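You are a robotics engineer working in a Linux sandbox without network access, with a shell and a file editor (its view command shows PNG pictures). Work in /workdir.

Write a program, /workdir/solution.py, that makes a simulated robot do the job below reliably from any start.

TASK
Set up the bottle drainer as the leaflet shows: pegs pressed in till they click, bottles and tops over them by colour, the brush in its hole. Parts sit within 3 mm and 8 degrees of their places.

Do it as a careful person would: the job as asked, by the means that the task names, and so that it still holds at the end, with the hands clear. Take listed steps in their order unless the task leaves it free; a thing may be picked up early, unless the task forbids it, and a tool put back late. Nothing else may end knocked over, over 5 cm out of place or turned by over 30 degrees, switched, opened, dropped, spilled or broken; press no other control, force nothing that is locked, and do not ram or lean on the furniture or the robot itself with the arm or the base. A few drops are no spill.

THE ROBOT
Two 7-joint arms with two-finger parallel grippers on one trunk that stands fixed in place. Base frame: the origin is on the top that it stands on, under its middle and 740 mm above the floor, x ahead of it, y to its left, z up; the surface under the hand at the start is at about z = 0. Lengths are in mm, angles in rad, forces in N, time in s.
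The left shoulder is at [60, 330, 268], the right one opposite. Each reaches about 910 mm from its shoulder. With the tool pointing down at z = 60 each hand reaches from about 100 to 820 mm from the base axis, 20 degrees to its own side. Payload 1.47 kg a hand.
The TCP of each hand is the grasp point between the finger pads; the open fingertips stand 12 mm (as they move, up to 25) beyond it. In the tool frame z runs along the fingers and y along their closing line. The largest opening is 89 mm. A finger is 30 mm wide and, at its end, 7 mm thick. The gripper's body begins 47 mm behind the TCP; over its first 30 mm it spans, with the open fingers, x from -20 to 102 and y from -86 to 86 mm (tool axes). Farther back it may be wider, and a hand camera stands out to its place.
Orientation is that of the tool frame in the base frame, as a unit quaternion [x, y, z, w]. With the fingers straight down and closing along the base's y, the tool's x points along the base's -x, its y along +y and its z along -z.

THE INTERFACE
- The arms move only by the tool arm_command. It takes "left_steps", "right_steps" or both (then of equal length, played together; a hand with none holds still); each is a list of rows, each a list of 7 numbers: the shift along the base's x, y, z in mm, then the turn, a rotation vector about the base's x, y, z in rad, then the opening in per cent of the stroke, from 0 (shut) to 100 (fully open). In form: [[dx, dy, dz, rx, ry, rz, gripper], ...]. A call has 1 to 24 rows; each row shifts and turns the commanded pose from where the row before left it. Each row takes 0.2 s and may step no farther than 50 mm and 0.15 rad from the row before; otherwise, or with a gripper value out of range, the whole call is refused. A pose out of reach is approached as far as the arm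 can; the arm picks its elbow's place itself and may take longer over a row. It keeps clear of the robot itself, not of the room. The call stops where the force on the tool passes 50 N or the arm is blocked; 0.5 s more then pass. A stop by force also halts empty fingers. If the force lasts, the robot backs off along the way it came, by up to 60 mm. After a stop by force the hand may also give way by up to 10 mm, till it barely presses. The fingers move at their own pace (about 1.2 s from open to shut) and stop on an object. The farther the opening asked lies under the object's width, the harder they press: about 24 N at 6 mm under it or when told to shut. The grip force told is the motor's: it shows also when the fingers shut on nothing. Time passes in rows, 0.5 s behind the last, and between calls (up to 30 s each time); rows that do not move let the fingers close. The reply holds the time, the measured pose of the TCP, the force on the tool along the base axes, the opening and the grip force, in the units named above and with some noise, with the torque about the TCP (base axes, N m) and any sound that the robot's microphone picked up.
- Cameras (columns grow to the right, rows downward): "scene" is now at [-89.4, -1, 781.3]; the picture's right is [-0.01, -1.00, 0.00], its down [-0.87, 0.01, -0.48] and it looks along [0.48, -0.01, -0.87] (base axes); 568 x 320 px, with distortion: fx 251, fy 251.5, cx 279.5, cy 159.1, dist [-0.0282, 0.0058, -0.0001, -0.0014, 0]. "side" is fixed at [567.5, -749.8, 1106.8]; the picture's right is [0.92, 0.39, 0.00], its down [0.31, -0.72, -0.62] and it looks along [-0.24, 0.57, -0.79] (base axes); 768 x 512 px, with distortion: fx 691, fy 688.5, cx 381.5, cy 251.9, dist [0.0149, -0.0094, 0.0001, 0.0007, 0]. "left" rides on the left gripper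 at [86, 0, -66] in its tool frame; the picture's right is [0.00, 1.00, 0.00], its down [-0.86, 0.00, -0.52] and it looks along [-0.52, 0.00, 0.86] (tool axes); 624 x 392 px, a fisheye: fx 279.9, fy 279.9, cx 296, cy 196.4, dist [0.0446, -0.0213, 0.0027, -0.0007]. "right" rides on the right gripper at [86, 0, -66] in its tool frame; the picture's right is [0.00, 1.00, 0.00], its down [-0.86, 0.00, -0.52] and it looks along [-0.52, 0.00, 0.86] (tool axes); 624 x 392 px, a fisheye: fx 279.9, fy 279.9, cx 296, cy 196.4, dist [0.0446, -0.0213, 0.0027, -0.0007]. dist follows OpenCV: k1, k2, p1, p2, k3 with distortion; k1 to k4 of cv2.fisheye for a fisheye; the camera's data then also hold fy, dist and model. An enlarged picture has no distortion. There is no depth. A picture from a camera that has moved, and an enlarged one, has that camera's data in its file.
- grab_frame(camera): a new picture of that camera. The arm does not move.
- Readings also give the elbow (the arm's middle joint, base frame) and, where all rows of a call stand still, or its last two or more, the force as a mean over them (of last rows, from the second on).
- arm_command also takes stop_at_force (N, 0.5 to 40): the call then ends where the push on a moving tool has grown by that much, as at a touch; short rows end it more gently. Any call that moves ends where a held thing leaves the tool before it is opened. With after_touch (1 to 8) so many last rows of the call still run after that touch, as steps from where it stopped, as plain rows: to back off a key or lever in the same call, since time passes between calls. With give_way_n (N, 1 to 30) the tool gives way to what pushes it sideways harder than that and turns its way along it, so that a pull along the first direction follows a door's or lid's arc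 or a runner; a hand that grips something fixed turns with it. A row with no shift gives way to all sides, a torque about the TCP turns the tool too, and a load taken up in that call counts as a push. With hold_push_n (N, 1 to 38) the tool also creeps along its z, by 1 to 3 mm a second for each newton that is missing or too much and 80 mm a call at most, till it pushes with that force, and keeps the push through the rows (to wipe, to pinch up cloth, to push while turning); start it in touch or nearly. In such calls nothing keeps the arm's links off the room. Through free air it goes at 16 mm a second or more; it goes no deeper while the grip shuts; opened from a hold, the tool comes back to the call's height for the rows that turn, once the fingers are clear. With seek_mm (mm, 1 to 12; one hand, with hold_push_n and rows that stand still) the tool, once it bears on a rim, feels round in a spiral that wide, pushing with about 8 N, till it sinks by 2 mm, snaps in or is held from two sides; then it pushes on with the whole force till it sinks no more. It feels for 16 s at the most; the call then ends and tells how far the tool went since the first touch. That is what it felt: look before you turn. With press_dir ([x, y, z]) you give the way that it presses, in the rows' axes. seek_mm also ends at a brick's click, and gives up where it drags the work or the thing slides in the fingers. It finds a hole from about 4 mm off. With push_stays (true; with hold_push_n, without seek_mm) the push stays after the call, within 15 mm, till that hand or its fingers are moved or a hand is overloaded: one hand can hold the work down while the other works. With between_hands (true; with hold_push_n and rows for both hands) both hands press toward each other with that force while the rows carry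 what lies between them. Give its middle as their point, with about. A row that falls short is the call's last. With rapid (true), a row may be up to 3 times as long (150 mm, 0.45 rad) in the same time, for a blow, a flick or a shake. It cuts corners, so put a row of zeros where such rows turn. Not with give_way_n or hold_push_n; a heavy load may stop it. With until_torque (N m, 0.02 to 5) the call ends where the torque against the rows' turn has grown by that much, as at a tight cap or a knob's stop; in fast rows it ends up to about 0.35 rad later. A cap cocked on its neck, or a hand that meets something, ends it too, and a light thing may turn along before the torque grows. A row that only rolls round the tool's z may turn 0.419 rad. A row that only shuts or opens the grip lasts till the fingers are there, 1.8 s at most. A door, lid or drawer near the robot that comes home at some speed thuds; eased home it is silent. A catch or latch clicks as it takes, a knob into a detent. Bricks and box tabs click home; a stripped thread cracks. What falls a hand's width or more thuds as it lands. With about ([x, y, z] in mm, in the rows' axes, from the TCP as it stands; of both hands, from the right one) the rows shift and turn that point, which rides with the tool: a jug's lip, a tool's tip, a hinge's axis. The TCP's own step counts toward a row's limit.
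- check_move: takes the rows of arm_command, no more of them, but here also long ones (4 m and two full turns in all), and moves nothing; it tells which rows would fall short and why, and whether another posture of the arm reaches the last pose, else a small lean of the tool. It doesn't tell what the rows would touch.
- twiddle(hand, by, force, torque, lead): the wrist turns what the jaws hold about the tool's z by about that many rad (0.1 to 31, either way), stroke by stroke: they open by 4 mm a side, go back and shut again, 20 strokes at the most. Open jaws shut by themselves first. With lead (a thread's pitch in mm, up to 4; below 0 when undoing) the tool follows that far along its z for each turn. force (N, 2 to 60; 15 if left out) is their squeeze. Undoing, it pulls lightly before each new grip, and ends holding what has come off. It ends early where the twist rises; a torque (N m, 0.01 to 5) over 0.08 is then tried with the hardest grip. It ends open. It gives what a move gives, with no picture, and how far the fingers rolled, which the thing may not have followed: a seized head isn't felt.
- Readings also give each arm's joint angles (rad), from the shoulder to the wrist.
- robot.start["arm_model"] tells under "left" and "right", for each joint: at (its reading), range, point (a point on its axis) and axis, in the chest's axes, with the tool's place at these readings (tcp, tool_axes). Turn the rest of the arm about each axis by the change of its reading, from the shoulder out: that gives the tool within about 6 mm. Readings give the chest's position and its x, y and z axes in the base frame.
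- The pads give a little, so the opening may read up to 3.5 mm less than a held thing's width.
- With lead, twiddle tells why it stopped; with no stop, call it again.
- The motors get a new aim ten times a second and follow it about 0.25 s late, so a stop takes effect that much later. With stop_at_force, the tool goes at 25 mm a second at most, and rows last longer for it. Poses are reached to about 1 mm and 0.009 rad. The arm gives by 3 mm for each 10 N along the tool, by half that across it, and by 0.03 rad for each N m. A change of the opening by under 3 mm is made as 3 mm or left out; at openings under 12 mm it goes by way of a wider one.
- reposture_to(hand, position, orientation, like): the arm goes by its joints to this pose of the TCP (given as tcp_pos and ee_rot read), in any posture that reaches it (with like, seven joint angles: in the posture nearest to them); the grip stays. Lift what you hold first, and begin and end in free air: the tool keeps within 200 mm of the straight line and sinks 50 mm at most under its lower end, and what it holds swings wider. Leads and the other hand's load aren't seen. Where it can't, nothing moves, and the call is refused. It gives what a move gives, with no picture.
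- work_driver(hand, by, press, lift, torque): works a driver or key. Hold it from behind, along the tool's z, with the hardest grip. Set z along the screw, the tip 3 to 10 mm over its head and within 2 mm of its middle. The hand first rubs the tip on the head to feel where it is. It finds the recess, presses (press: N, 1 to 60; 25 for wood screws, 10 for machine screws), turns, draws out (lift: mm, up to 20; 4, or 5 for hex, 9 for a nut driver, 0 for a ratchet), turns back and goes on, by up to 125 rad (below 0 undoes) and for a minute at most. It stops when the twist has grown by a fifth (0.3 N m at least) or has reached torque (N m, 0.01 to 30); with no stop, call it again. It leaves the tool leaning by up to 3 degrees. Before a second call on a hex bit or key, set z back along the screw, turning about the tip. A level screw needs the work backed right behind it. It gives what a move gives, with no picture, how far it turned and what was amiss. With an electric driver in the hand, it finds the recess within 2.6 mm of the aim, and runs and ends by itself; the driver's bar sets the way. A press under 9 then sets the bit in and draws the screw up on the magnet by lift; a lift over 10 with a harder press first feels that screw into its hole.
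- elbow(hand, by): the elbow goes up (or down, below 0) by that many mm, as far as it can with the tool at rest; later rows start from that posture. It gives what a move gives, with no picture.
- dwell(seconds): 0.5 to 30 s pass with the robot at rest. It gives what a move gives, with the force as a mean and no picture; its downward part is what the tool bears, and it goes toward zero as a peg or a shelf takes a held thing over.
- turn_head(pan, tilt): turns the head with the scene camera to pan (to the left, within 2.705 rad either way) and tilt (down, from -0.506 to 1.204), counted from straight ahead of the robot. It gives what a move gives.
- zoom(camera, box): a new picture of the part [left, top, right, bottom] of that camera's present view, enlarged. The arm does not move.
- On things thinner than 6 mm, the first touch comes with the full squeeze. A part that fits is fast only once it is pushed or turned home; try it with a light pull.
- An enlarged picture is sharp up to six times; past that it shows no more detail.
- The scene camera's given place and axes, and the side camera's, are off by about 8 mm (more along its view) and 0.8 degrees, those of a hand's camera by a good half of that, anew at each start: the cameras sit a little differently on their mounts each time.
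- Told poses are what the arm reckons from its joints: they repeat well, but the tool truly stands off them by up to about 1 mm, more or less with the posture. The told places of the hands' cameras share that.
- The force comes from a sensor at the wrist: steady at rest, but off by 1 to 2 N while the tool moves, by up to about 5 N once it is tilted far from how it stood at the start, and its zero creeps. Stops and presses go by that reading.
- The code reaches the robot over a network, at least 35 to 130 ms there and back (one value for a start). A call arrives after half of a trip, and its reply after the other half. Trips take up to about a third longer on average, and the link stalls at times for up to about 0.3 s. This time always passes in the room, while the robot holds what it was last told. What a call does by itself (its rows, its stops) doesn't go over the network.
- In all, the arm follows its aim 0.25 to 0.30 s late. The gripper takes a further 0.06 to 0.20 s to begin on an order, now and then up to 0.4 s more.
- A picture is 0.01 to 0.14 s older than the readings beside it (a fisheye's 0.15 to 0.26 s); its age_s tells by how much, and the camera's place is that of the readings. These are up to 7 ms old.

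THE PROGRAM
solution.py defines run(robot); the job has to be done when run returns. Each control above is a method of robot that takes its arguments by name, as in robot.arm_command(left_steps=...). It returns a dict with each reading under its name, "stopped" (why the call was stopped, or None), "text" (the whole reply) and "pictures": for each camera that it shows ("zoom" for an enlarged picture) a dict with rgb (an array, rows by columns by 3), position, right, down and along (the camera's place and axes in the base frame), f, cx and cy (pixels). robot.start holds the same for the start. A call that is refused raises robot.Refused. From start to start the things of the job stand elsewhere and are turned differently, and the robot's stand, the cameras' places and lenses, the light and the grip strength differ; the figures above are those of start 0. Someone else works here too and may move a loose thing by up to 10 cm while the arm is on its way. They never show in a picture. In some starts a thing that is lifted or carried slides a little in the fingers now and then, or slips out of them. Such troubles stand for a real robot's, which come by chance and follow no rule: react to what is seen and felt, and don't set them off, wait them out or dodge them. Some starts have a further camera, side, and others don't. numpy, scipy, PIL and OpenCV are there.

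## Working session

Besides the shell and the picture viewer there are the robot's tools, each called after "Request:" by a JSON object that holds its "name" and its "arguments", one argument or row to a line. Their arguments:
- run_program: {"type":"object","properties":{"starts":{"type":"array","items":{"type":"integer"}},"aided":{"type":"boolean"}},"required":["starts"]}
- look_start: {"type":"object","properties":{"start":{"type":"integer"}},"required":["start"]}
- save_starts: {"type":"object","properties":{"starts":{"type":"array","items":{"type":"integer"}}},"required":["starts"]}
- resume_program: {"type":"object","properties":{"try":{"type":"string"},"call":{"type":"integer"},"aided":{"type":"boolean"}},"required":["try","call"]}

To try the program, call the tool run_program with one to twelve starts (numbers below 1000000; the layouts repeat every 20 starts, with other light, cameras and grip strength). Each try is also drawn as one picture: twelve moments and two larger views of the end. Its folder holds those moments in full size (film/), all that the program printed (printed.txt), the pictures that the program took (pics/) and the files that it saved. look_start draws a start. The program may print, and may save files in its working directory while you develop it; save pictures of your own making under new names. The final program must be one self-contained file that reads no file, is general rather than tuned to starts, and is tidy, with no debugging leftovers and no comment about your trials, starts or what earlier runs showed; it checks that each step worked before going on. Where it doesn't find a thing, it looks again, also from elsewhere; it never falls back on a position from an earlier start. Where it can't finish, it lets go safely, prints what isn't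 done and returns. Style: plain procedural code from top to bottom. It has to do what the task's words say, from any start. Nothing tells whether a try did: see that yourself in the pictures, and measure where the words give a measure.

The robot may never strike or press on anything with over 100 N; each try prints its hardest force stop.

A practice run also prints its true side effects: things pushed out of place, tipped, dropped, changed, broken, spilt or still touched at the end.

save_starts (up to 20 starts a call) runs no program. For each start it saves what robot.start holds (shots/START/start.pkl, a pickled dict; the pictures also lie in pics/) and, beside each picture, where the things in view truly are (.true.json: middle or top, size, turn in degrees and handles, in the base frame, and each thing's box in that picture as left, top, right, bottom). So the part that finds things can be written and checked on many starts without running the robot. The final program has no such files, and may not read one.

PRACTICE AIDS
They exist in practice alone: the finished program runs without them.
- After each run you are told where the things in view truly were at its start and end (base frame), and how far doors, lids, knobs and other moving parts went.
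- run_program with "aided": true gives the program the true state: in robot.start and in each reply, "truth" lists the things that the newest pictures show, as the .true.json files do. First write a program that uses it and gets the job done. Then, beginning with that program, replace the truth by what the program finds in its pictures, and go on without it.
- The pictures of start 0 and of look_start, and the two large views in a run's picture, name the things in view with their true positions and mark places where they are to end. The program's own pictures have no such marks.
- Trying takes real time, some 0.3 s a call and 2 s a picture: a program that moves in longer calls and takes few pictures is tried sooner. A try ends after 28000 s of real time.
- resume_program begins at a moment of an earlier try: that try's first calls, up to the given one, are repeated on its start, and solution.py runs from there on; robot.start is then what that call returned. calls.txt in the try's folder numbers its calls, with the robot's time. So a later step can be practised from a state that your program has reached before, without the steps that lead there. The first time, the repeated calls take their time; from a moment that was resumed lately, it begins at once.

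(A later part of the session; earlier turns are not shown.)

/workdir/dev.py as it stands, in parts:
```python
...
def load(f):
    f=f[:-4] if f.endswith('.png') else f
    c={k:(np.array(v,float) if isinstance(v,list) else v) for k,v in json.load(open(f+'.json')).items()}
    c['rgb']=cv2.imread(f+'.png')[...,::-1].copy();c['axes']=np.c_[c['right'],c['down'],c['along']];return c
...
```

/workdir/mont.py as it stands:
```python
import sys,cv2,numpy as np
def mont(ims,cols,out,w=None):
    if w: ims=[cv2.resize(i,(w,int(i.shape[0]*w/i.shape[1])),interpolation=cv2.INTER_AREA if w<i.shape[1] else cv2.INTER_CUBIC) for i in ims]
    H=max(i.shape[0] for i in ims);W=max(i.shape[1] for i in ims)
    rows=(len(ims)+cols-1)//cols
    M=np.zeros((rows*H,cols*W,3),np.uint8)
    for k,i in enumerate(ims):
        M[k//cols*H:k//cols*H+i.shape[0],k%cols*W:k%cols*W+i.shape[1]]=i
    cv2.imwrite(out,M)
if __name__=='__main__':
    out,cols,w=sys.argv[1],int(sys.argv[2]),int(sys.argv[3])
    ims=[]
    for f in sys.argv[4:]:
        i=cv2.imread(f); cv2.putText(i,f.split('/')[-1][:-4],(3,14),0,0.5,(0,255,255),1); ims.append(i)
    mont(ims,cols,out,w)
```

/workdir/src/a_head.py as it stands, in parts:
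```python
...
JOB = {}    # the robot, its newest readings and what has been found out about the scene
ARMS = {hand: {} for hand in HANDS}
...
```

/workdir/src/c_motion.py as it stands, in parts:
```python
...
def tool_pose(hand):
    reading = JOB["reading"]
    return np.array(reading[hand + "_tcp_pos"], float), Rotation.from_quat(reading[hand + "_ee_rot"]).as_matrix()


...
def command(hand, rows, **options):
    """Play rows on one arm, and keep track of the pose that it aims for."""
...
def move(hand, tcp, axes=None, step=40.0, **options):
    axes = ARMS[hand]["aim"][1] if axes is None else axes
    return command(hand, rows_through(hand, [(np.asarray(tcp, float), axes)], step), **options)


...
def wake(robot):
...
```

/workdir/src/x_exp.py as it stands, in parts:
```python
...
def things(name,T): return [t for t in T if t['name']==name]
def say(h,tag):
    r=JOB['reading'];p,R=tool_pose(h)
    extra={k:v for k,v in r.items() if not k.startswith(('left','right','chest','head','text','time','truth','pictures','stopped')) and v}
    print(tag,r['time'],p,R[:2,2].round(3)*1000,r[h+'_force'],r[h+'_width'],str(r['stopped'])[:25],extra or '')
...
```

View /workdir/tmp/a.png

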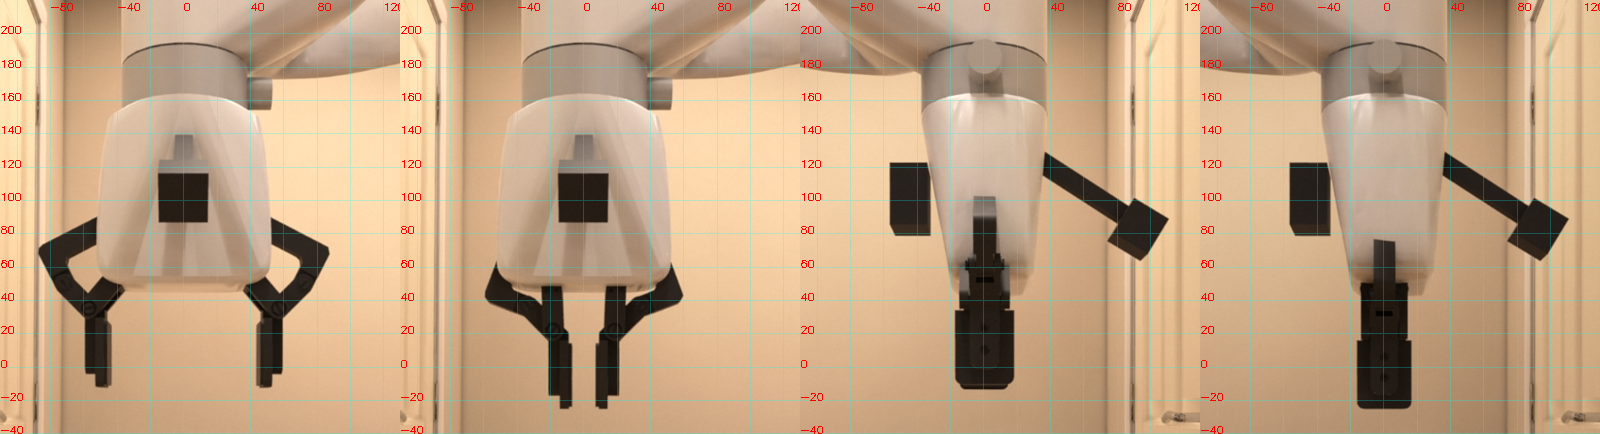

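View /workdir/tmp/b.png

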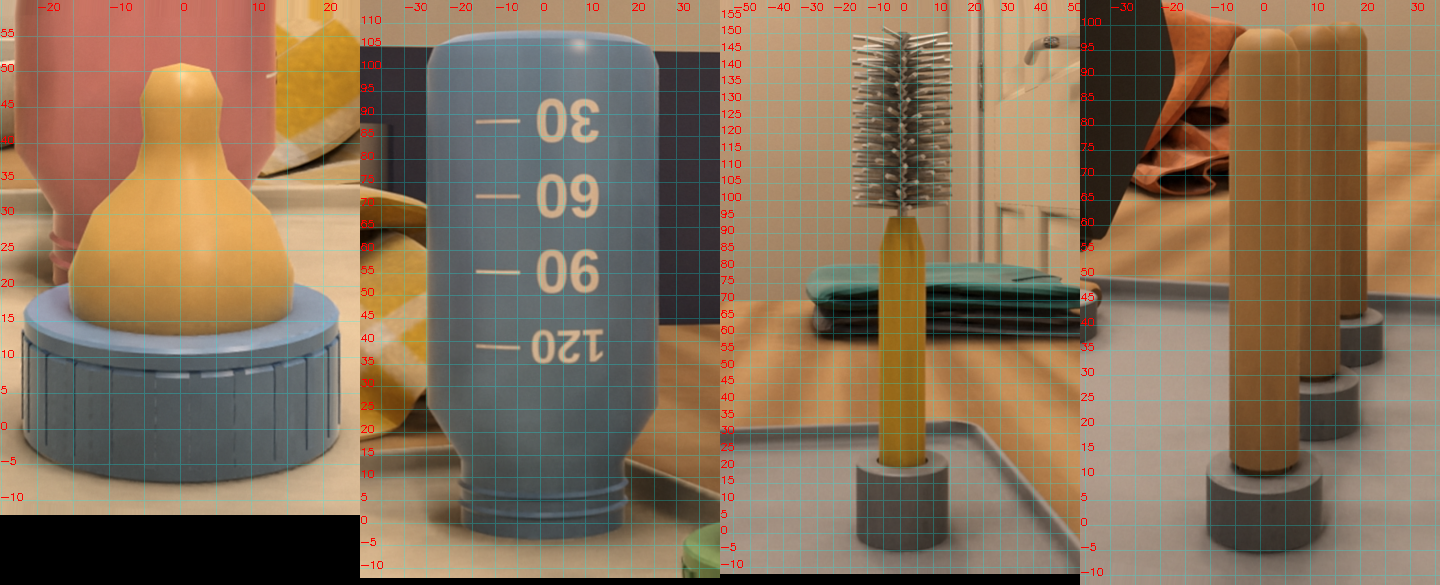

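```bash
cd /workdir && ls && cat build.sh && cat src/a_head.py src/b_camera.py
```

```text
__pycache__
ba.py
build.sh
dev.py
e1.py
e2.py
e3.py
e4.py
lib0.py
mont.py
pics
runs
shots
solution.py
src
start0
tmp
#!/bin/bash
cd /workdir; cat src/[a-w]_*.py "$@" > solution.py; python3 -m py_compile solution.py
"""Set up the bottle drainer: long pegs, short pegs, bottles, tops and the brush, in that order.

Lengths are in mm, angles in rad, forces in N.  A part is a solid of revolution: its pose is its
foot (the middle of the end that belongs downward) and the unit axis from there to its other end.
"""
import cv2
import numpy as np
from scipy.optimize import least_squares
from scipy.spatial.transform import Rotation

UP = np.array([0.0, 0.0, 1.0])
HANDS = ("left", "right")
SIDE = {"left": 1, "right": -1}
STROKE = 89.0

# The drainer's base in its own axes: x runs to the brush's end, y from the FRONT row to the back.
BASE_TOP = 27.0
BASE_LOW, BASE_HIGH = np.array([-150.0, -73.0]), np.array([150.0, 77.0])
HOLES = np.array([[-110, 38], [-30, 38], [50, 38], [-110, -38], [-30, -38], [50, -38], [120, 2.0]])
HOLE_RADII = np.array([5.2] * 6 + [7.4])

# A hand camera's place and its right, down and along axes (columns), in the tool's frame.
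MOUNT_PLACE = np.array([86.4, 0.0, -66.2])
MOUNT_AXES = np.array([[0, -0.856, -0.517], [1, 0, 0], [0, -0.517, 0.856]])

JOB = {}    # the robot, its newest readings and what has been found out about the scene
ARMS = {hand: {} for hand in HANDS}


class Trouble(Exception):
    """A step did not go as planned."""


# ---------------------------------------------------------------- geometry

def unit(v):
    return v / np.maximum(np.linalg.norm(v, axis=-1, keepdims=True), 1e-9)


def turn(vector):
    return cv2.Rodrigues(np.asarray(vector, float))[0]


def turn_between(start, end):
    return Rotation.from_matrix(end @ start.T).as_rotvec()


def heading(angle):
    return np.array([np.cos(angle), np.sin(angle), 0.0])


def wrap(angle):
    return (angle + np.pi) % (2 * np.pi) - np.pi


def tool_axes(yaw, tilt=0.0):
    """The tool pointing down with its camera looking toward yaw, the fingers tipped that way by tilt."""
    return turn([0, 0, yaw]) @ turn([0, -tilt, 0]) @ np.diag([-1.0, 1.0, -1.0])


def box_corners(middle, half):
    signs = np.array([[i, j, k] for i in (-1, 1) for j in (-1, 1) for k in (-1, 1)])
    return np.asarray(middle, float) + signs * half


def on_base(local, base=None):
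    """Points of the base's top, given in its own axes, in the robot's frame."""
    x, y, yaw = JOB["base"] if base is None else base
    local = np.asarray(local, float)
    return local[..., :1] * heading(yaw) + local[..., 1:2] * heading(yaw + np.pi / 2) + [x, y, BASE_TOP]


# ---------------------------------------------------------------- pictures

def project(pic, points):
    local = (np.asarray(points, float) - pic["position"]) @ pic["axes"]
    x, y, z = local[..., 0], local[..., 1], local[..., 2]
    k = pic.get("dist")
    if pic.get("model") == "fisheye":
        radius = np.hypot(x, y) + 1e-9
        t = np.arctan2(radius, z)
        scale = t * (1 + k[0] * t ** 2 + k[1] * t ** 4 + k[2] * t ** 6 + k[3] * t ** 8) / radius
    else:
        scale = 1 / np.maximum(z, 1.0)
        if k is not None:
            r2 = np.minimum((x * x + y * y) * scale ** 2, 4.0)
            scale = scale * (1 + k[0] * r2 + k[1] * r2 ** 2)
    return np.stack([pic["f"] * x * scale + pic["cx"], pic.get("fy", pic["f"]) * y * scale + pic["cy"]], -1)


def rays(pic, pixels):
    """The lines of sight of an enlarged picture's pixels."""
    flat = (np.asarray(pixels, float) - [pic["cx"], pic["cy"]]) / pic["f"]
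    return np.concatenate([flat, np.ones_like(flat[..., :1])], -1) @ pic["axes"].T


def at_height(pic, pixels, z):
    sight = rays(pic, pixels)
    return pic["position"] + sight * ((z - pic["position"][2]) / np.minimum(sight[..., 2:], -1e-3))


def in_view(pic, points, margin=2):
    pixels = project(pic, points)
    size = np.array(pic["rgb"].shape[1::-1])
    return np.all((pixels >= margin) & (pixels < size - 1 - margin), axis=-1)


def sample(pic, image, points):
    """What an image that belongs to a picture shows at a two-dimensional array of places."""
    pixels = project(pic, points).astype(np.float32)
    return cv2.remap(image, pixels[..., 0], pixels[..., 1], cv2.INTER_LINEAR, borderMode=cv2.BORDER_REPLICATE)


def level_grid(middle, half, step, z):
    offsets = np.arange(-half, half + step / 2, step)
    x, y = np.meshgrid(middle[0] + offsets, middle[1] + offsets)
    return np.stack([x, y, np.full_like(x, z)], -1)


def mounted(pic, fix):
    """The picture with its hand camera's place corrected by a shift and a small turn on the mount."""
    tcp, axes = pic["tool"]
    return dict(pic, position=tcp + axes @ (MOUNT_PLACE + fix[:3]), axes=axes @ turn(fix[3:6]) @ MOUNT_AXES)


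def prepared(camera, raw):
    pic = dict(raw, camera=camera, position=np.array(raw["position"], float),
               axes=np.column_stack([raw["right"], raw["down"], raw["along"]]))
    if camera in HANDS:
        pic["tool"] = tool_pose(camera)[0], Rotation.from_matrix(pic["axes"] @ MOUNT_AXES.T).as_matrix()
        pic = mounted(pic, ARMS[camera]["fix"])
    return pic


def whole_view(camera):
    """A camera's present geometry; a hand camera's follows from the pose of its tool."""
    if camera in HANDS:
        return mounted(dict(JOB["lenses"][camera], tool=tool_pose(camera)), ARMS[camera]["fix"])
    return JOB["lenses"][camera]


def photo(camera, points, pad=4):
    """An enlarged picture that holds the given points as far as the camera sees them."""
    if camera in HANDS:
        come_to_rest(camera)
    view = whole_view(camera)
    size = np.array(view["rgb"].shape[1::-1])
    pixels = project(view, np.reshape(points, (-1, 3)))
    low = np.clip(pixels.min(0) - pad, 0, size - 50)
    high = np.clip(pixels.max(0) + pad, low + 40, size)
    reply = JOB["robot"].zoom(camera=camera, box=[int(v) for v in (*low, *high)])
    return prepared(camera, reply["pictures"]["zoom"])
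```

```bash
cd /workdir && cat src/c_motion.py src/x_exp.py src/x5.py dev.py; ls runs; tail -30 runs/008_start0/calls.txt
```

```text
# ---------------------------------------------------------------- the arms

def other(hand):
    return HANDS[hand == "left"]


def tool_pose(hand):
    reading = JOB["reading"]
    return np.array(reading[hand + "_tcp_pos"], float), Rotation.from_quat(reading[hand + "_ee_rot"]).as_matrix()


def joints(hand):
    return np.array(JOB["reading"][hand + "_joint angles"], float)


def opening(hand):
    return float(JOB["reading"][hand + "_width"])


def push_felt(hand):
    return float(JOB["reading"][hand + "_force"][2])


def forward(hand, q):
    """The tool's pose and each joint's place and axis at the joint angles q."""
    model = ARMS[hand]["model"]
    spin, shift = np.eye(3), JOB["chest"]
    places, axes = [], []
    for point, axis, angle in zip(model["point"], unit(model["axis"]), q - model["at"]):
        places.append(spin @ point + shift)
        axes.append(spin @ axis)
        step = turn(axis * angle)
        shift = shift + spin @ (point - step @ point)
        spin = spin @ step
    return spin @ model["tcp"] + shift, spin @ model["tool_axes"].T, np.array(places), np.array(axes)


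def inverse(hand, tcp, axes, q):
    """Joint angles near q that put the tool at a pose, or None."""
    low, high = ARMS[hand]["model"]["range"].T
    for _ in range(40):
        at, now, places, hinges = forward(hand, q)
        error = np.r_[tcp - at, 200 * turn_between(now, axes)]
        if np.linalg.norm(error) < 0.5:
            return q
        jacobian = np.c_[np.cross(hinges, at - places), 200 * hinges].T
        for _ in range(2):
            step = jacobian.T @ np.linalg.solve(jacobian @ jacobian.T + 50 * np.eye(6), error)
            jacobian = jacobian * ((q + step > low + 0.1) & (q + step < high - 0.1) | (abs(step) > 0.5))
        q = np.clip(q + step * min(1, 0.4 / (abs(step).max() + 1e-9)), low + 0.1, high - 0.1)
    return None


def shoulder(hand):
    return ARMS[hand]["model"]["point"][0] + JOB["chest"]


def bearing(hand, point):
    """The direction in which a point lies from an arm's shoulder."""
    return np.arctan2(*(point - shoulder(hand))[1::-1])


def posture(hand, tcp, axes, swing=0.0):
    """Joint angles for a pose with the elbow up, and swung out of the arm's plane by about swing."""
    q = np.array([-SIDE[hand] * bearing(hand, tcp - 200 * axes[:, 2]) - swing, -0.3, swing, 2.2, 0, 1.2, 0])
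    _, now, _, hinges = forward(hand, q)
    q[6] = np.arctan2(np.cross(now[:, 0], axes[:, 0]) @ hinges[6], now[:, 0] @ axes[:, 0])
    return inverse(hand, tcp, axes, q)


def command(hand, rows, **options):
    """Play rows on one arm, and keep track of the pose that it aims for."""
    arm = ARMS[hand]
    for first in range(0, len(rows), 24):
        chunk = [[float(v) for v in row] for row in rows[first:first + 24]]
        JOB["reading"] = reply = JOB["robot"].arm_command(**{hand + "_steps": chunk}, **options)
        tcp, axes = arm["aim"]
        for row in chunk:
            tcp, axes = tcp + row[:3], turn(row[3:6]) @ axes
        arm["aim"], arm["grip"] = (tcp, axes), chunk[-1][6]
        arm["still"] = not np.any(np.array(chunk)[-2:, :6]) and not reply["stopped"] and not options
        if reply["stopped"] or "hold_push_n" in options:
            arm["aim"] = tool_pose(hand)
        if reply["stopped"]:
            break
    return reply


def come_to_rest(hand):
    if not ARMS[hand]["still"]:
        command(hand, [[0] * 6 + [ARMS[hand]["grip"]]] * 2)


def rows_through(hand, poses, step=40.0, spin=0.14):
    """Rows from the present aim through a list of poses."""
    tcp, axes = ARMS[hand]["aim"]
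    rows = []
    for goal, goal_axes in poses:
        shift, twist = goal - tcp, turn_between(axes, goal_axes)
        count = int(np.ceil(max(np.linalg.norm(shift) / step, np.linalg.norm(twist) / spin, 1e-6)))
        rows += [[*(shift / count), *(twist / count), ARMS[hand]["grip"]]] * count
        tcp, axes = goal, goal_axes
    return rows


def move(hand, tcp, axes=None, step=40.0, **options):
    axes = ARMS[hand]["aim"][1] if axes is None else axes
    return command(hand, rows_through(hand, [(np.asarray(tcp, float), axes)], step), **options)


def set_opening(hand, width):
    command(hand, [[0] * 6 + [np.clip(100 * width / STROKE, 0, 100)]])


def reposture(hand, tcp, axes, q):
    JOB["reading"] = JOB["robot"].reposture_to(
        hand=hand, position=[float(v) for v in tcp], like=[float(v) for v in q],
        orientation=Rotation.from_matrix(axes).as_quat().tolist())
    ARMS[hand].update(aim=tool_pose(hand), still=False)


def wake(robot):
    start = robot.start
    JOB.clear()
    JOB.update(robot=robot, reading=start, chest=np.array(start["chest position"], float))
    for hand, arm in ARMS.items():
        arm.clear()
        arm.update(model={key: np.array(value, float) for key, value in start["arm_model"][hand].items()},
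                   aim=tool_pose(hand), grip=100.0, still=True, fix=np.zeros(6))
    JOB["lenses"] = {camera: prepared(camera, start["pictures"][camera]) for camera in HANDS + ("scene",)}


import pickle
np.set_printoptions(precision=2,suppress=True,linewidth=200)
def things(name,T): return [t for t in T if t['name']==name]
def say(h,tag):
    r=JOB['reading'];p,R=tool_pose(h)
    extra={k:v for k,v in r.items() if not k.startswith(('left','right','chest','head','text','time','truth','pictures','stopped')) and v}
    print(tag,r['time'],p,R[:2,2].round(3)*1000,r[h+'_force'],r[h+'_width'],str(r['stopped'])[:25],extra or '')
def hole_centre(c,p):
    G=level_grid(p,16,.2,27);im=sample(c,c['rgb'][...,0].astype(np.float32),G)
    n,l,st,ce=cv2.connectedComponentsWithStats((im<.62*np.median(im)).astype(np.uint8))
    if n<2:return None
    i=1+np.argmin(np.linalg.norm(ce[1:]-80,axis=1));d=2*np.sqrt(st[i,4]/np.pi)*.2
    if not 9<d<17 or max(st[i,2:4])*.2>d+1.2:return None
    return np.r_[p[:2]+ce[i]*.2-16,27]
def calib(h):
    c=on_base([0,0]);az=bearing(h,c)+np.pi;obs=[]
    R=tool_axes(az-1.8);reposture(h,c+[0,0,270],R,posture(h,c+[0,0,270],R))
    for dy,hh,u in[(-1.8,270,70),(-.6,170,-50),(.6,170,50),(1.8,270,-70)]:
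        move(h,on_base([u,0])+[0,0,hh],tool_axes(az+dy));pic=photo(h,on_base(HOLES),12)
        for i,p in enumerate(on_base(HOLES)):
            o=hole_centre(pic,p)
            if o is not None: obs.append((pic,i,project(pic,o)))
    res=lambda x:np.concatenate([(at_height(mounted(pic,x),uv,27)-on_base(HOLES[i],x[6:]))[:2] for pic,i,uv in obs])
    s=least_squares(res,np.r_[np.zeros(6),JOB['base']],x_scale=[1,1,1,.003,.003,.003,1,1,.003])
    print(h,'calib',len(obs),s.x*[1,1,1,1e3,1e3,1e3,1,1,57.3],res(s.x).std().round(2));ARMS[h]['fix']=s.x[:6];JOB['base']=s.x[6:]
def parkit(h):
    s=SIDE[h];p=np.array([-20,s*690,340.]);R=tool_axes(s*1.8+np.pi);q=posture(h,p,R,.9);reposture(h,p,R,q);print(q,joints(h),JOB['reading'][h+'_elbow'])
def run(robot):
    wake(robot);T=robot.start['truth'];B=things('drainer base',T)[0];JOB['base']=np.r_[B['centre'][:2],np.radians(B['yaw'])];D={}
    parkit('right');parkit('left');robot.grab_frame(camera='scene')
    h='right';calib(h)
    p=np.array([300,-130,250.]);R=tool_axes(-1.57,.6);reposture(h,p,R,posture(h,p,R,.5));move(h,[300,-150,70])
    for n in('blue bottle top','blue baby bottle'):
        t=things(n,T)[0];D[n]=photo(h,box_corners(t['centre'],np.array(t['size'])/2))
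    move(h,p)
    p=np.array([380,-200,330.]);R=tool_axes(1.57,1.0);reposture(h,p,R,posture(h,p,R,0))
    p=np.array([380,200,320.]);R=tool_axes(1.57);reposture('left',p,R,posture('left',p,R,0))
    for yaw in(np.pi/2,np.pi):
      R=tool_axes(yaw);move('left',p,R)
      for w in(89,14):
        set_opening('left',w);D['hand',round(yaw),w]=dict(photo(h,box_corners([20,0,-80],[90,90,110])@R.T+p),tool=tool_pose('left'))
    parkit('left');move(h,[420,100,260],tool_axes(1.57,.6));move(h,[420,130,100]);D['brush']=photo(h,box_corners([446,292,79],[15,15,75]));D['long']=photo(h,box_corners([363,233,54],[10,10,52]));move(h,[400,50,300])
    parkit(h);h='left';set_opening(h,89);calib(h)
    set_opening(h,40);move(h,[361,288,220],tool_axes(np.pi));move(h,[361,288,130]);move(h,[361,288,95],step=10);set_opening(h,0);move(h,[361,288,220])
    H=on_base(HOLES[1]);move(h,[*H[:2],220]);move(h,[*H[:2],125]);come_to_rest(h);say(h,'over');print(H)
    D['over']=photo(h,box_corners(H+[0,0,50],[15,15,55]))
    for z in np.arange(118,98,-1.5):
        move(h,[*H[:2],z]);say(h,f'z{z}')
        if push_felt(h)>14:break
    D['in']=photo(h,box_corners(H+[0,0,10],[15,15,15]))
    set_opening(h,35);say(h,'open');move(h,[*H[:2],170],step=15);set_opening(h,0)
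    move(h,[*H[:2],110],step=3,stop_at_force=3);say(h,'top');z0=tool_pose(h)[0][2]
    for z in np.arange(z0-2,z0-22,-2):
        move(h,[*H[:2],z]);say(h,f'z{z:.1f}')
        if push_felt(h)>38:break
    move(h,[*H[:2],250]);r=robot.grab_frame(camera=h);print([t['foot_top_z'] for t in things('long peg',r['truth'])])
    pickle.dump(D,open('d.pkl','wb'))
import json,glob,pickle,sys
exec(''.join(open(f).read() for f in sorted(glob.glob('/workdir/src/[a-w]_*.py'))))
from mont import mont
np.set_printoptions(precision=2,suppress=True,linewidth=200)
def load(f):
    f=f[:-4] if f.endswith('.png') else f
    c={k:(np.array(v,float) if isinstance(v,list) else v) for k,v in json.load(open(f+'.json')).items()}
    c['rgb']=cv2.imread(f+'.png')[...,::-1].copy();c['axes']=np.c_[c['right'],c['down'],c['along']];return c
def truth(s):
    T={}
    for f in glob.glob(f'/workdir/shots/{s%20}/pics/*.true.json'):
        for t in json.load(open(f))['things']: T[(t['name'],tuple(t.get('centre',[0])))]=t
    return list(T.values())
def things(name,T): return [t for t in T if t['name']==name]
def plane_view(pic,o,u,v,ur,vr,step,grid=10):
    U,V=np.meshgrid(np.arange(ur[0],ur[1],step),np.arange(vr[1],vr[0],-step))
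    im=sample(pic,pic['rgb'],o+U[...,None]*u+V[...,None]*v)[...,::-1].copy();ov=im.copy()
    for a in range(int(np.ceil(ur[0]/grid))*grid,int(ur[1]),grid):
        x=int(round((a-ur[0])/step));cv2.line(ov,(x,0),(x,9999),(255,255,0),1)
        if a%(2*grid)==0:cv2.putText(im,str(a),(x,10),0,.35,(0,0,255));cv2.putText(ov,str(a),(x,10),0,.35,(0,0,255))
    for a in range(int(np.ceil(vr[0]/grid))*grid,int(vr[1]),grid):
        y=int(round((vr[1]-a)/step));cv2.line(ov,(0,y),(9999,y),(255,255,0),1);cv2.putText(im,str(a),(0,y),0,.35,(0,0,255));cv2.putText(ov,str(a),(0,y),0,.35,(0,0,255))
    return cv2.addWeighted(im,.75,ov,.25,0)
002_start0
003_start1
003_start13
003_start2
003_start3
003_start4
003_start5
003_start6
003_start7
003_start8
003_start9
004_start0
005_start0
006_start0
006_start4
007_start0
008_start0
69 102.3 s arm_command
70 103.1 s arm_command
71 103.9 s arm_command
72 104.7 s arm_command
73 105.5 s arm_command
74 106.3 s arm_command
75 107.1 s arm_command
76 107.9 s arm_command
77 108.7 s arm_command
78 109.5 s arm_command
79 110.3 s arm_command
80 111.1 s arm_command
81 112.1 s arm_command
82 112.1 s zoom
83 113.7 s arm_command
84 115.3 s arm_command
85 116.7 s arm_command
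86 119.6 s arm_command
87 120.4 s arm_command
88 121.2 s arm_command
89 122.0 s arm_command
90 122.8 s arm_command
91 123.6 s arm_command
92 124.4 s arm_command
93 125.2 s arm_command
94 126.0 s arm_command
95 126.8 s arm_command
96 127.6 s arm_command
97 129.0 s arm_command
98 129.0 s grab_frame
```

```bash
cd /workdir && tail -32 runs/008_start0/printed.txt; ls runs/008_start0 runs/008_start0/pics | head -60; ls shots/0 shots/0/pics
```

```text
right calib 27 [  -0.17   -0.6    -1.83    4.44   -5.93    4.62  293.82  -48.66 -176.42] 0.08
[-2.62 -0.49  0.64  2.08  0.28  1.47 -0.27] [-2.51 -0.46  0.56  2.08  0.24  1.46 -0.22] [149.2, 299.9, 551.0]
[-2.62 -0.49  0.64  2.08  0.29  1.47 -0.27] [-2.51 -0.46  0.56  2.08  0.24  1.46 -0.23] [149.0, -299.1, 550.0]
left calib 27 [  -3.78    2.65    1.69    0.26    2.33    2.75  293.88  -48.62 -176.32] 0.04
over 100.7 [326.5 -85.2 124.4] [2. 0.] [0.0, -0.1, 0.4] 14.0 None 
[326.27 -84.61  27.  ]
z118.0 101.5 [326.8 -85.5 116.6] [2. 0.] [-0.2, 0.0, 0.5] 14.0 None 
z116.5 102.3 [326.9 -85.4 115.9] [2. 0.] [0.0, 0.5, 1.1] 14.0 None 
z115.0 103.1 [326.9 -85.2 113.7] [2. 2.] [0.3, 0.8, 1.6] 14.0 None 
z113.5 103.9 [327.  -85.2 113.4] [2. 2.] [0.0, 0.9, 2.8] 14.0 None 
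z112.0 104.7 [327.  -85.3 112.3] [2. 6.] [-0.2, 1.9, 3.8] 14.0 None 
z110.5 105.5 [327.  -85.2 111.7] [-0.  4.] [-0.9, 2.1, 6.0] 14.0 None 
z109.0 106.3 [327.  -85.4 109.6] [-0.  4.] [-0.4, 1.6, 4.5] 14.0 None 
z107.5 107.1 [327.  -85.4 109.3] [-0.  4.] [-0.7, 2.1, 6.4] 14.0 None 
z106.0 107.9 [326.9 -85.4 108.8] [-0.  4.] [-1.0, 2.6, 7.9] 14.0 None 
z104.5 108.7 [326.9 -85.7 108.4] [-0.  6.] [-1.3, 3.2, 10.0] 14.0 None 
z103.0 109.5 [327.1 -86.  108.1] [2. 6.] [-1.0, 3.6, 11.4] 14.0 None 
z101.5 110.3 [327.1 -86.  107.5] [2. 4.] [-1.4, 3.7, 12.8] 14.0 None 
z100.0 111.1 [327.4 -86.4 107. ] [2. 6.] [-1.6, 4.3, 15.2] 14.0 None 
open 113.7 [327.3 -86.2 106.9] [2. 6.] [0.0, 0.2, 0.3] 34.8 None 
top 119.6 [327.  -85.9 140.1] [ 2. -2.] [-0.2, 0.0, 1.1] 0.0 stopped in row 12 (left h 
z138.1 120.4 [326.2 -85.4 140. ] [ 4. -4.] [0.1, -0.1, 3.7] 0.0 None 
z136.1 121.2 [326.1 -85.4 140. ] [ 6. -6.] [0.1, -0.1, 6.5] 0.0 None 
z134.1 122.0 [327.  -86.2 140.1] [ 8. -8.] [-0.5, 0.2, 9.2] 0.0 None 
z132.1 122.8 [327.1 -86.7 139.9] [  8. -12.] [0.3, 0.2, 11.8] 0.0 None 
z130.1 123.6 [327.8 -87.3 139.5] [ 10. -14.] [0.0, 0.7, 15.0] 0.0 None 
z128.1 124.4 [328.1 -87.7 139.4] [ 10. -14.] [-0.3, 1.1, 16.7] 0.0 None 
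z126.1 125.2 [328.2 -87.8 139.4] [ 12. -18.] [-0.1, 1.0, 19.4] 0.0 None 
z124.1 126.0 [329.  -88.3 139.5] [ 14. -18.] [-0.2, 1.7, 22.1] 0.0 None 
z122.1 126.8 [329.8 -89.2 139.2] [ 14. -20.] [-0.4, 2.4, 25.6] 0.0 None 
z120.1 127.6 [329.9 -89.5 139.1] [ 16. -20.] [-1.0, 3.3, 28.7] 0.0 None 
[[4.0, 103.0], [16.0, 115.0], [4.0, 103.0]]
runs/008_start0:
calls.txt
d.pkl
film
film.png
pics
printed.txt
solution.py

runs/008_start0/pics:
000_left.json
000_left.png
000_right.json
000_right.png
000_scene.json
000_scene.png
000_side.json
000_side.png
004_scene.json
004_scene.png
009_zoom.json
009_zoom.png
012_zoom.json
012_zoom.png
016_zoom.json
016_zoom.png
019_zoom.json
019_zoom.png
024_zoom.json
024_zoom.png
025_zoom.json
025_zoom.png
034_zoom.json
034_zoom.png
036_zoom.json
036_zoom.png
040_zoom.json
040_zoom.png
042_zoom.json
042_zoom.png
048_zoom.json
048_zoom.png
049_zoom.json
049_zoom.png
059_zoom.json
059_zoom.png
062_zoom.json
062_zoom.png
066_zoom.json
066_zoom.png
069_zoom.json
069_zoom.png
082_zoom.json
082_zoom.png
099_zoom.json
099_zoom.png
118_left.json
118_left.png
shots/0:
pics
start.pkl

shots/0/pics:
000_left.json
000_left.png
000_left.true.json
000_right.json
000_right.png
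000_right.true.json
000_scene.json
000_scene.png
000_scene.true.json
000_side.json
000_side.png
000_side.true.json
```

View /workdir/start0/pics/000_scene.png

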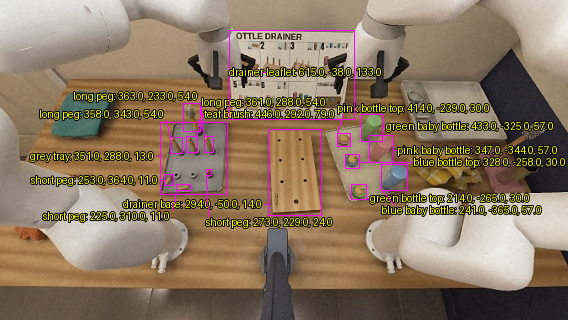

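```bash
cd /workdir && cat > src/x6.py <<'EOF'
def run(robot):
    S=pickle.load(open('/workdir/shots/0/start.pkl','rb'))
    class R0: start=dict(S,**{k:v for k,v in robot.start.items() if k not in('pictures',)})
    wake(R0);JOB['robot']=robot;h='left';ARMS[h]['grip']=0
    print(robot.start['text'])
    for f in (15,22,28,33,38):
        r=command(h,[[0]*7]*6,hold_push_n=f);say(h,f'hold{f}')
        if 'click' in r['text']: print(r['text']);print({k:v for k,v in r.items() if k not in('text','pictures','truth')});break
    p=tool_pose(h)[0];move(h,p+[0,0,100]);r=robot.grab_frame(camera=h);print([t['foot_top_z'] for t in things('long peg',r['truth'])])
EOF
./build.sh src/x_exp.py src/x6.py
```

```text
(no output)
```

Request:
{"name": "resume_program", "arguments": {
  "try": "008_start0",
  "call": 86,
  "aided": true
}}

```text
start 0: the program ran to its end; ended at 130 s after 7 calls; force stops 0; side effects: none; picture: runs/009_start0/film.png
truly, at the start (base frame, mm): drainer base middle [294.0, -50.0, 14.0], turned -176.0 degrees; pink baby bottle middle [347.0, -344.0, 57.0], turned -78.0 degrees; pink bottle top middle [414.0, -239.0, 30.0], turned -78.0 degrees; green baby bottle middle [433.0, -325.0, 57.0], turned -78.0 degrees; green bottle top middle [214.0, -265.0, 30.0], turned -129.0 degrees; blue baby bottle middle [241.0, -365.0, 57.0], turned 169.0 degrees; blue bottle top middle [328.0, -258.0, 30.0], turned -78.0 degrees; teat brush middle [446.0, 292.0, 79.0], turned -87.0 degrees; long peg middle [358.0, 343.0, 54.0], turned -87.0 degrees; long peg middle [361.0, 288.0, 54.0], turned -87.0 degrees; long peg middle [363.0, 233.0, 54.0], turned -87.0 degrees; short peg middle [253.0, 364.0, 11.0], turned -19.0 degrees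; short peg middle [225.0, 310.0, 11.0], turned 104.0 degrees; short peg middle [273.0, 229.0, 24.0], turned -87.0 degrees; drainer leaflet middle [615.0, -38.0, 133.0], turned -91.0 degrees; grey tray middle [351.0, 288.0, 13.0], turned -87.0 degrees
truly, at the end (base frame, mm): drainer base middle [294.0, -51.0, 14.0], turned -176.0 degrees; pink baby bottle middle [347.0, -344.0, 57.0], turned -78.0 degrees; pink bottle top middle [414.0, -239.0, 30.0], turned -78.0 degrees; green baby bottle middle [433.0, -325.0, 57.0], turned -78.0 degrees; green bottle top middle [214.0, -265.0, 30.0], turned -129.0 degrees; blue baby bottle middle [241.0, -365.0, 57.0], turned 169.0 degrees; blue bottle top middle [328.0, -258.0, 30.0], turned -78.0 degrees; teat brush middle [445.0, 292.0, 79.0], turned -87.0 degrees; long peg middle [358.0, 343.0, 54.0], turned -87.0 degrees; long peg middle [328.0, -86.0, 66.0], turned -87.0 degrees; long peg middle [363.0, 233.0, 54.0], turned -87.0 degrees; short peg middle [253.0, 366.0, 11.0], turned 71.0 degrees; short peg middle [226.0, 311.0, 11.0], turned 15.0 degrees; short peg middle [273.0, 229.0, 24.0], turned -87.0 degrees; cream tray middle [337.0, -301.0, 6.0], turned -78.0 degrees; drainer leaflet middle [615.0, -38.0, 133.0], turned -91.0 degrees
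time: 119.6
left_tcp_pos: [326.8, -86.0, 140.3]
left_ee_rot: [1.0, 0.002, 0.001, 0.001]
left_force: [-0.2, 0.0, 1.1]
left_moment: [0.0, -0.03, 0.0]
left_width: 0.0
left_grip_force: 18.2
left_joint angles: [0.969, 0.183, 0.033, 2.084, -0.009, 0.873, 1.011]
left_elbow: [118.0, 243.0, 547.0]
right_tcp_pos: [-20.1, -689.9, 339.9]
right_ee_rot: [-0.622, 0.783, -0.001, -0.002]
right_force: [0.2, 0.3, 0.2]
right_moment: [-0.04, 0.03, 0.0]
right_width: 88.9
right_grip_force: 0.1
right_joint angles: [-2.505, -0.459, 0.557, 2.086, 0.241, 1.454, -0.225]
right_elbow: [148.7, -298.9, 549.9]
left joints allow a turn about the tool's z of: [4.189, -2.094]
chest position: [0.0, -0.1, 267.9]
chest axes: [[1.0, 0.0, 0.0], [0.0, 1.0, 0.0], [0.0, 0.0, 1.0]]
head pan, tilt: [-0.014, 1.065]
stopped in row 12 (left hand): the force on the tool changed by as much as was asked; the commanded pose now lies on the row's line, as far along as the tool got
hold15 121.4 [329.  -88.4 139.7] [ 10. -12.] [0.0, 1.7, 15.2] 0.0 None 
hold22 123.2 [330.  -89.5 139.5] [ 12. -16.] [-1.2, 2.7, 23.0] 0.0 None 
hold28 125.0 [330.3 -89.9 139.4] [ 14. -18.] [-1.4, 5.2, 28.1] 0.0 None 
hold33 126.8 [331.1 -90.  139.2] [ 16. -20.] [-2.4, 6.2, 32.9] 0.0 None 
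hold38 128.6 [331.5 -90.  139.1] [ 18. -20.] [-2.5, 8.6, 38.0] 0.0 None 
[[4.0, 103.0], [16.0, 116.0], [4.0, 103.0]]
```

```bash
cd /workdir && python3 mont.py tmp/m.png 3 520 runs/008_start0/pics/082_zoom.png runs/008_start0/pics/099_zoom.png $(ls runs/009_start0/pics/*left.png | tail -1); sed -n 60,70p runs/008_start0/calls.txt; python3 -c "
import json
for t in json.load(open('shots/0/pics/000_scene.true.json'))['things']:
    if t['name'] in('drainer base','long peg','short peg','teat brush'):print(t)
print({k:v for k,v in json.load(open('shots/0/pics/000_scene.true.json')).items() if k!='things'})"
```

```text
60 90.6 s arm_command
61 92.0 s arm_command
62 93.6 s arm_command
63 95.7 s arm_command
64 98.5 s arm_command
65 99.7 s arm_command
66 100.7 s arm_command
67 100.7 s zoom
68 101.5 s arm_command
69 102.3 s arm_command
70 103.1 s arm_command
{'name': 'drainer base', 'centre': [294.0, -50.0, 14.0], 'size': [300.0, 150.0, 27.0], 'yaw': -176.0, 'tilt': 0, 'foot_top_z': [0.0, 27.0], 'box': [268, 129, 321, 215]}
{'name': 'teat brush', 'centre': [446.0, 292.0, 79.0], 'size': [30.0, 30.0, 150.0], 'yaw': -87.0, 'tilt': 0, 'foot_top_z': [4.0, 154.0], 'box': [183, 103, 200, 131]}
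{'name': 'long peg', 'centre': [358.0, 343.0, 54.0], 'size': [14.0, 14.0, 99.0], 'yaw': -87.0, 'tilt': 0, 'foot_top_z': [4.0, 103.0], 'box': [170, 137, 182, 153]}
{'name': 'long peg', 'centre': [361.0, 288.0, 54.0], 'size': [14.0, 14.0, 99.0], 'yaw': -87.0, 'tilt': 0, 'foot_top_z': [4.0, 103.0], 'box': [186, 136, 197, 152]}
{'name': 'long peg', 'centre': [363.0, 233.0, 54.0], 'size': [14.0, 14.0, 99.0], 'yaw': -87.0, 'tilt': 0, 'foot_top_z': [4.0, 103.0], 'box': [204, 136, 213, 152]}
{'name': 'short peg', 'centre': [253.0, 364.0, 11.0], 'size': [14.0, 14.0, 40.0], 'yaw': -19.0, 'tilt': 90, 'foot_top_z': [4.0, 18.0], 'box': [164, 174, 173, 185]}
{'name': 'short peg', 'centre': [225.0, 310.0, 11.0], 'size': [14.0, 14.0, 40.0], 'yaw': 104.0, 'tilt': 90, 'foot_top_z': [4.0, 18.0], 'box': [176, 184, 190, 190]}
{'name': 'short peg', 'centre': [273.0, 229.0, 24.0], 'size': [14.0, 14.0, 40.0], 'yaw': -87.0, 'tilt': 0, 'foot_top_z': [4.0, 44.0], 'box': [206, 169, 211, 175]}
{'time_s': 0.0}
```

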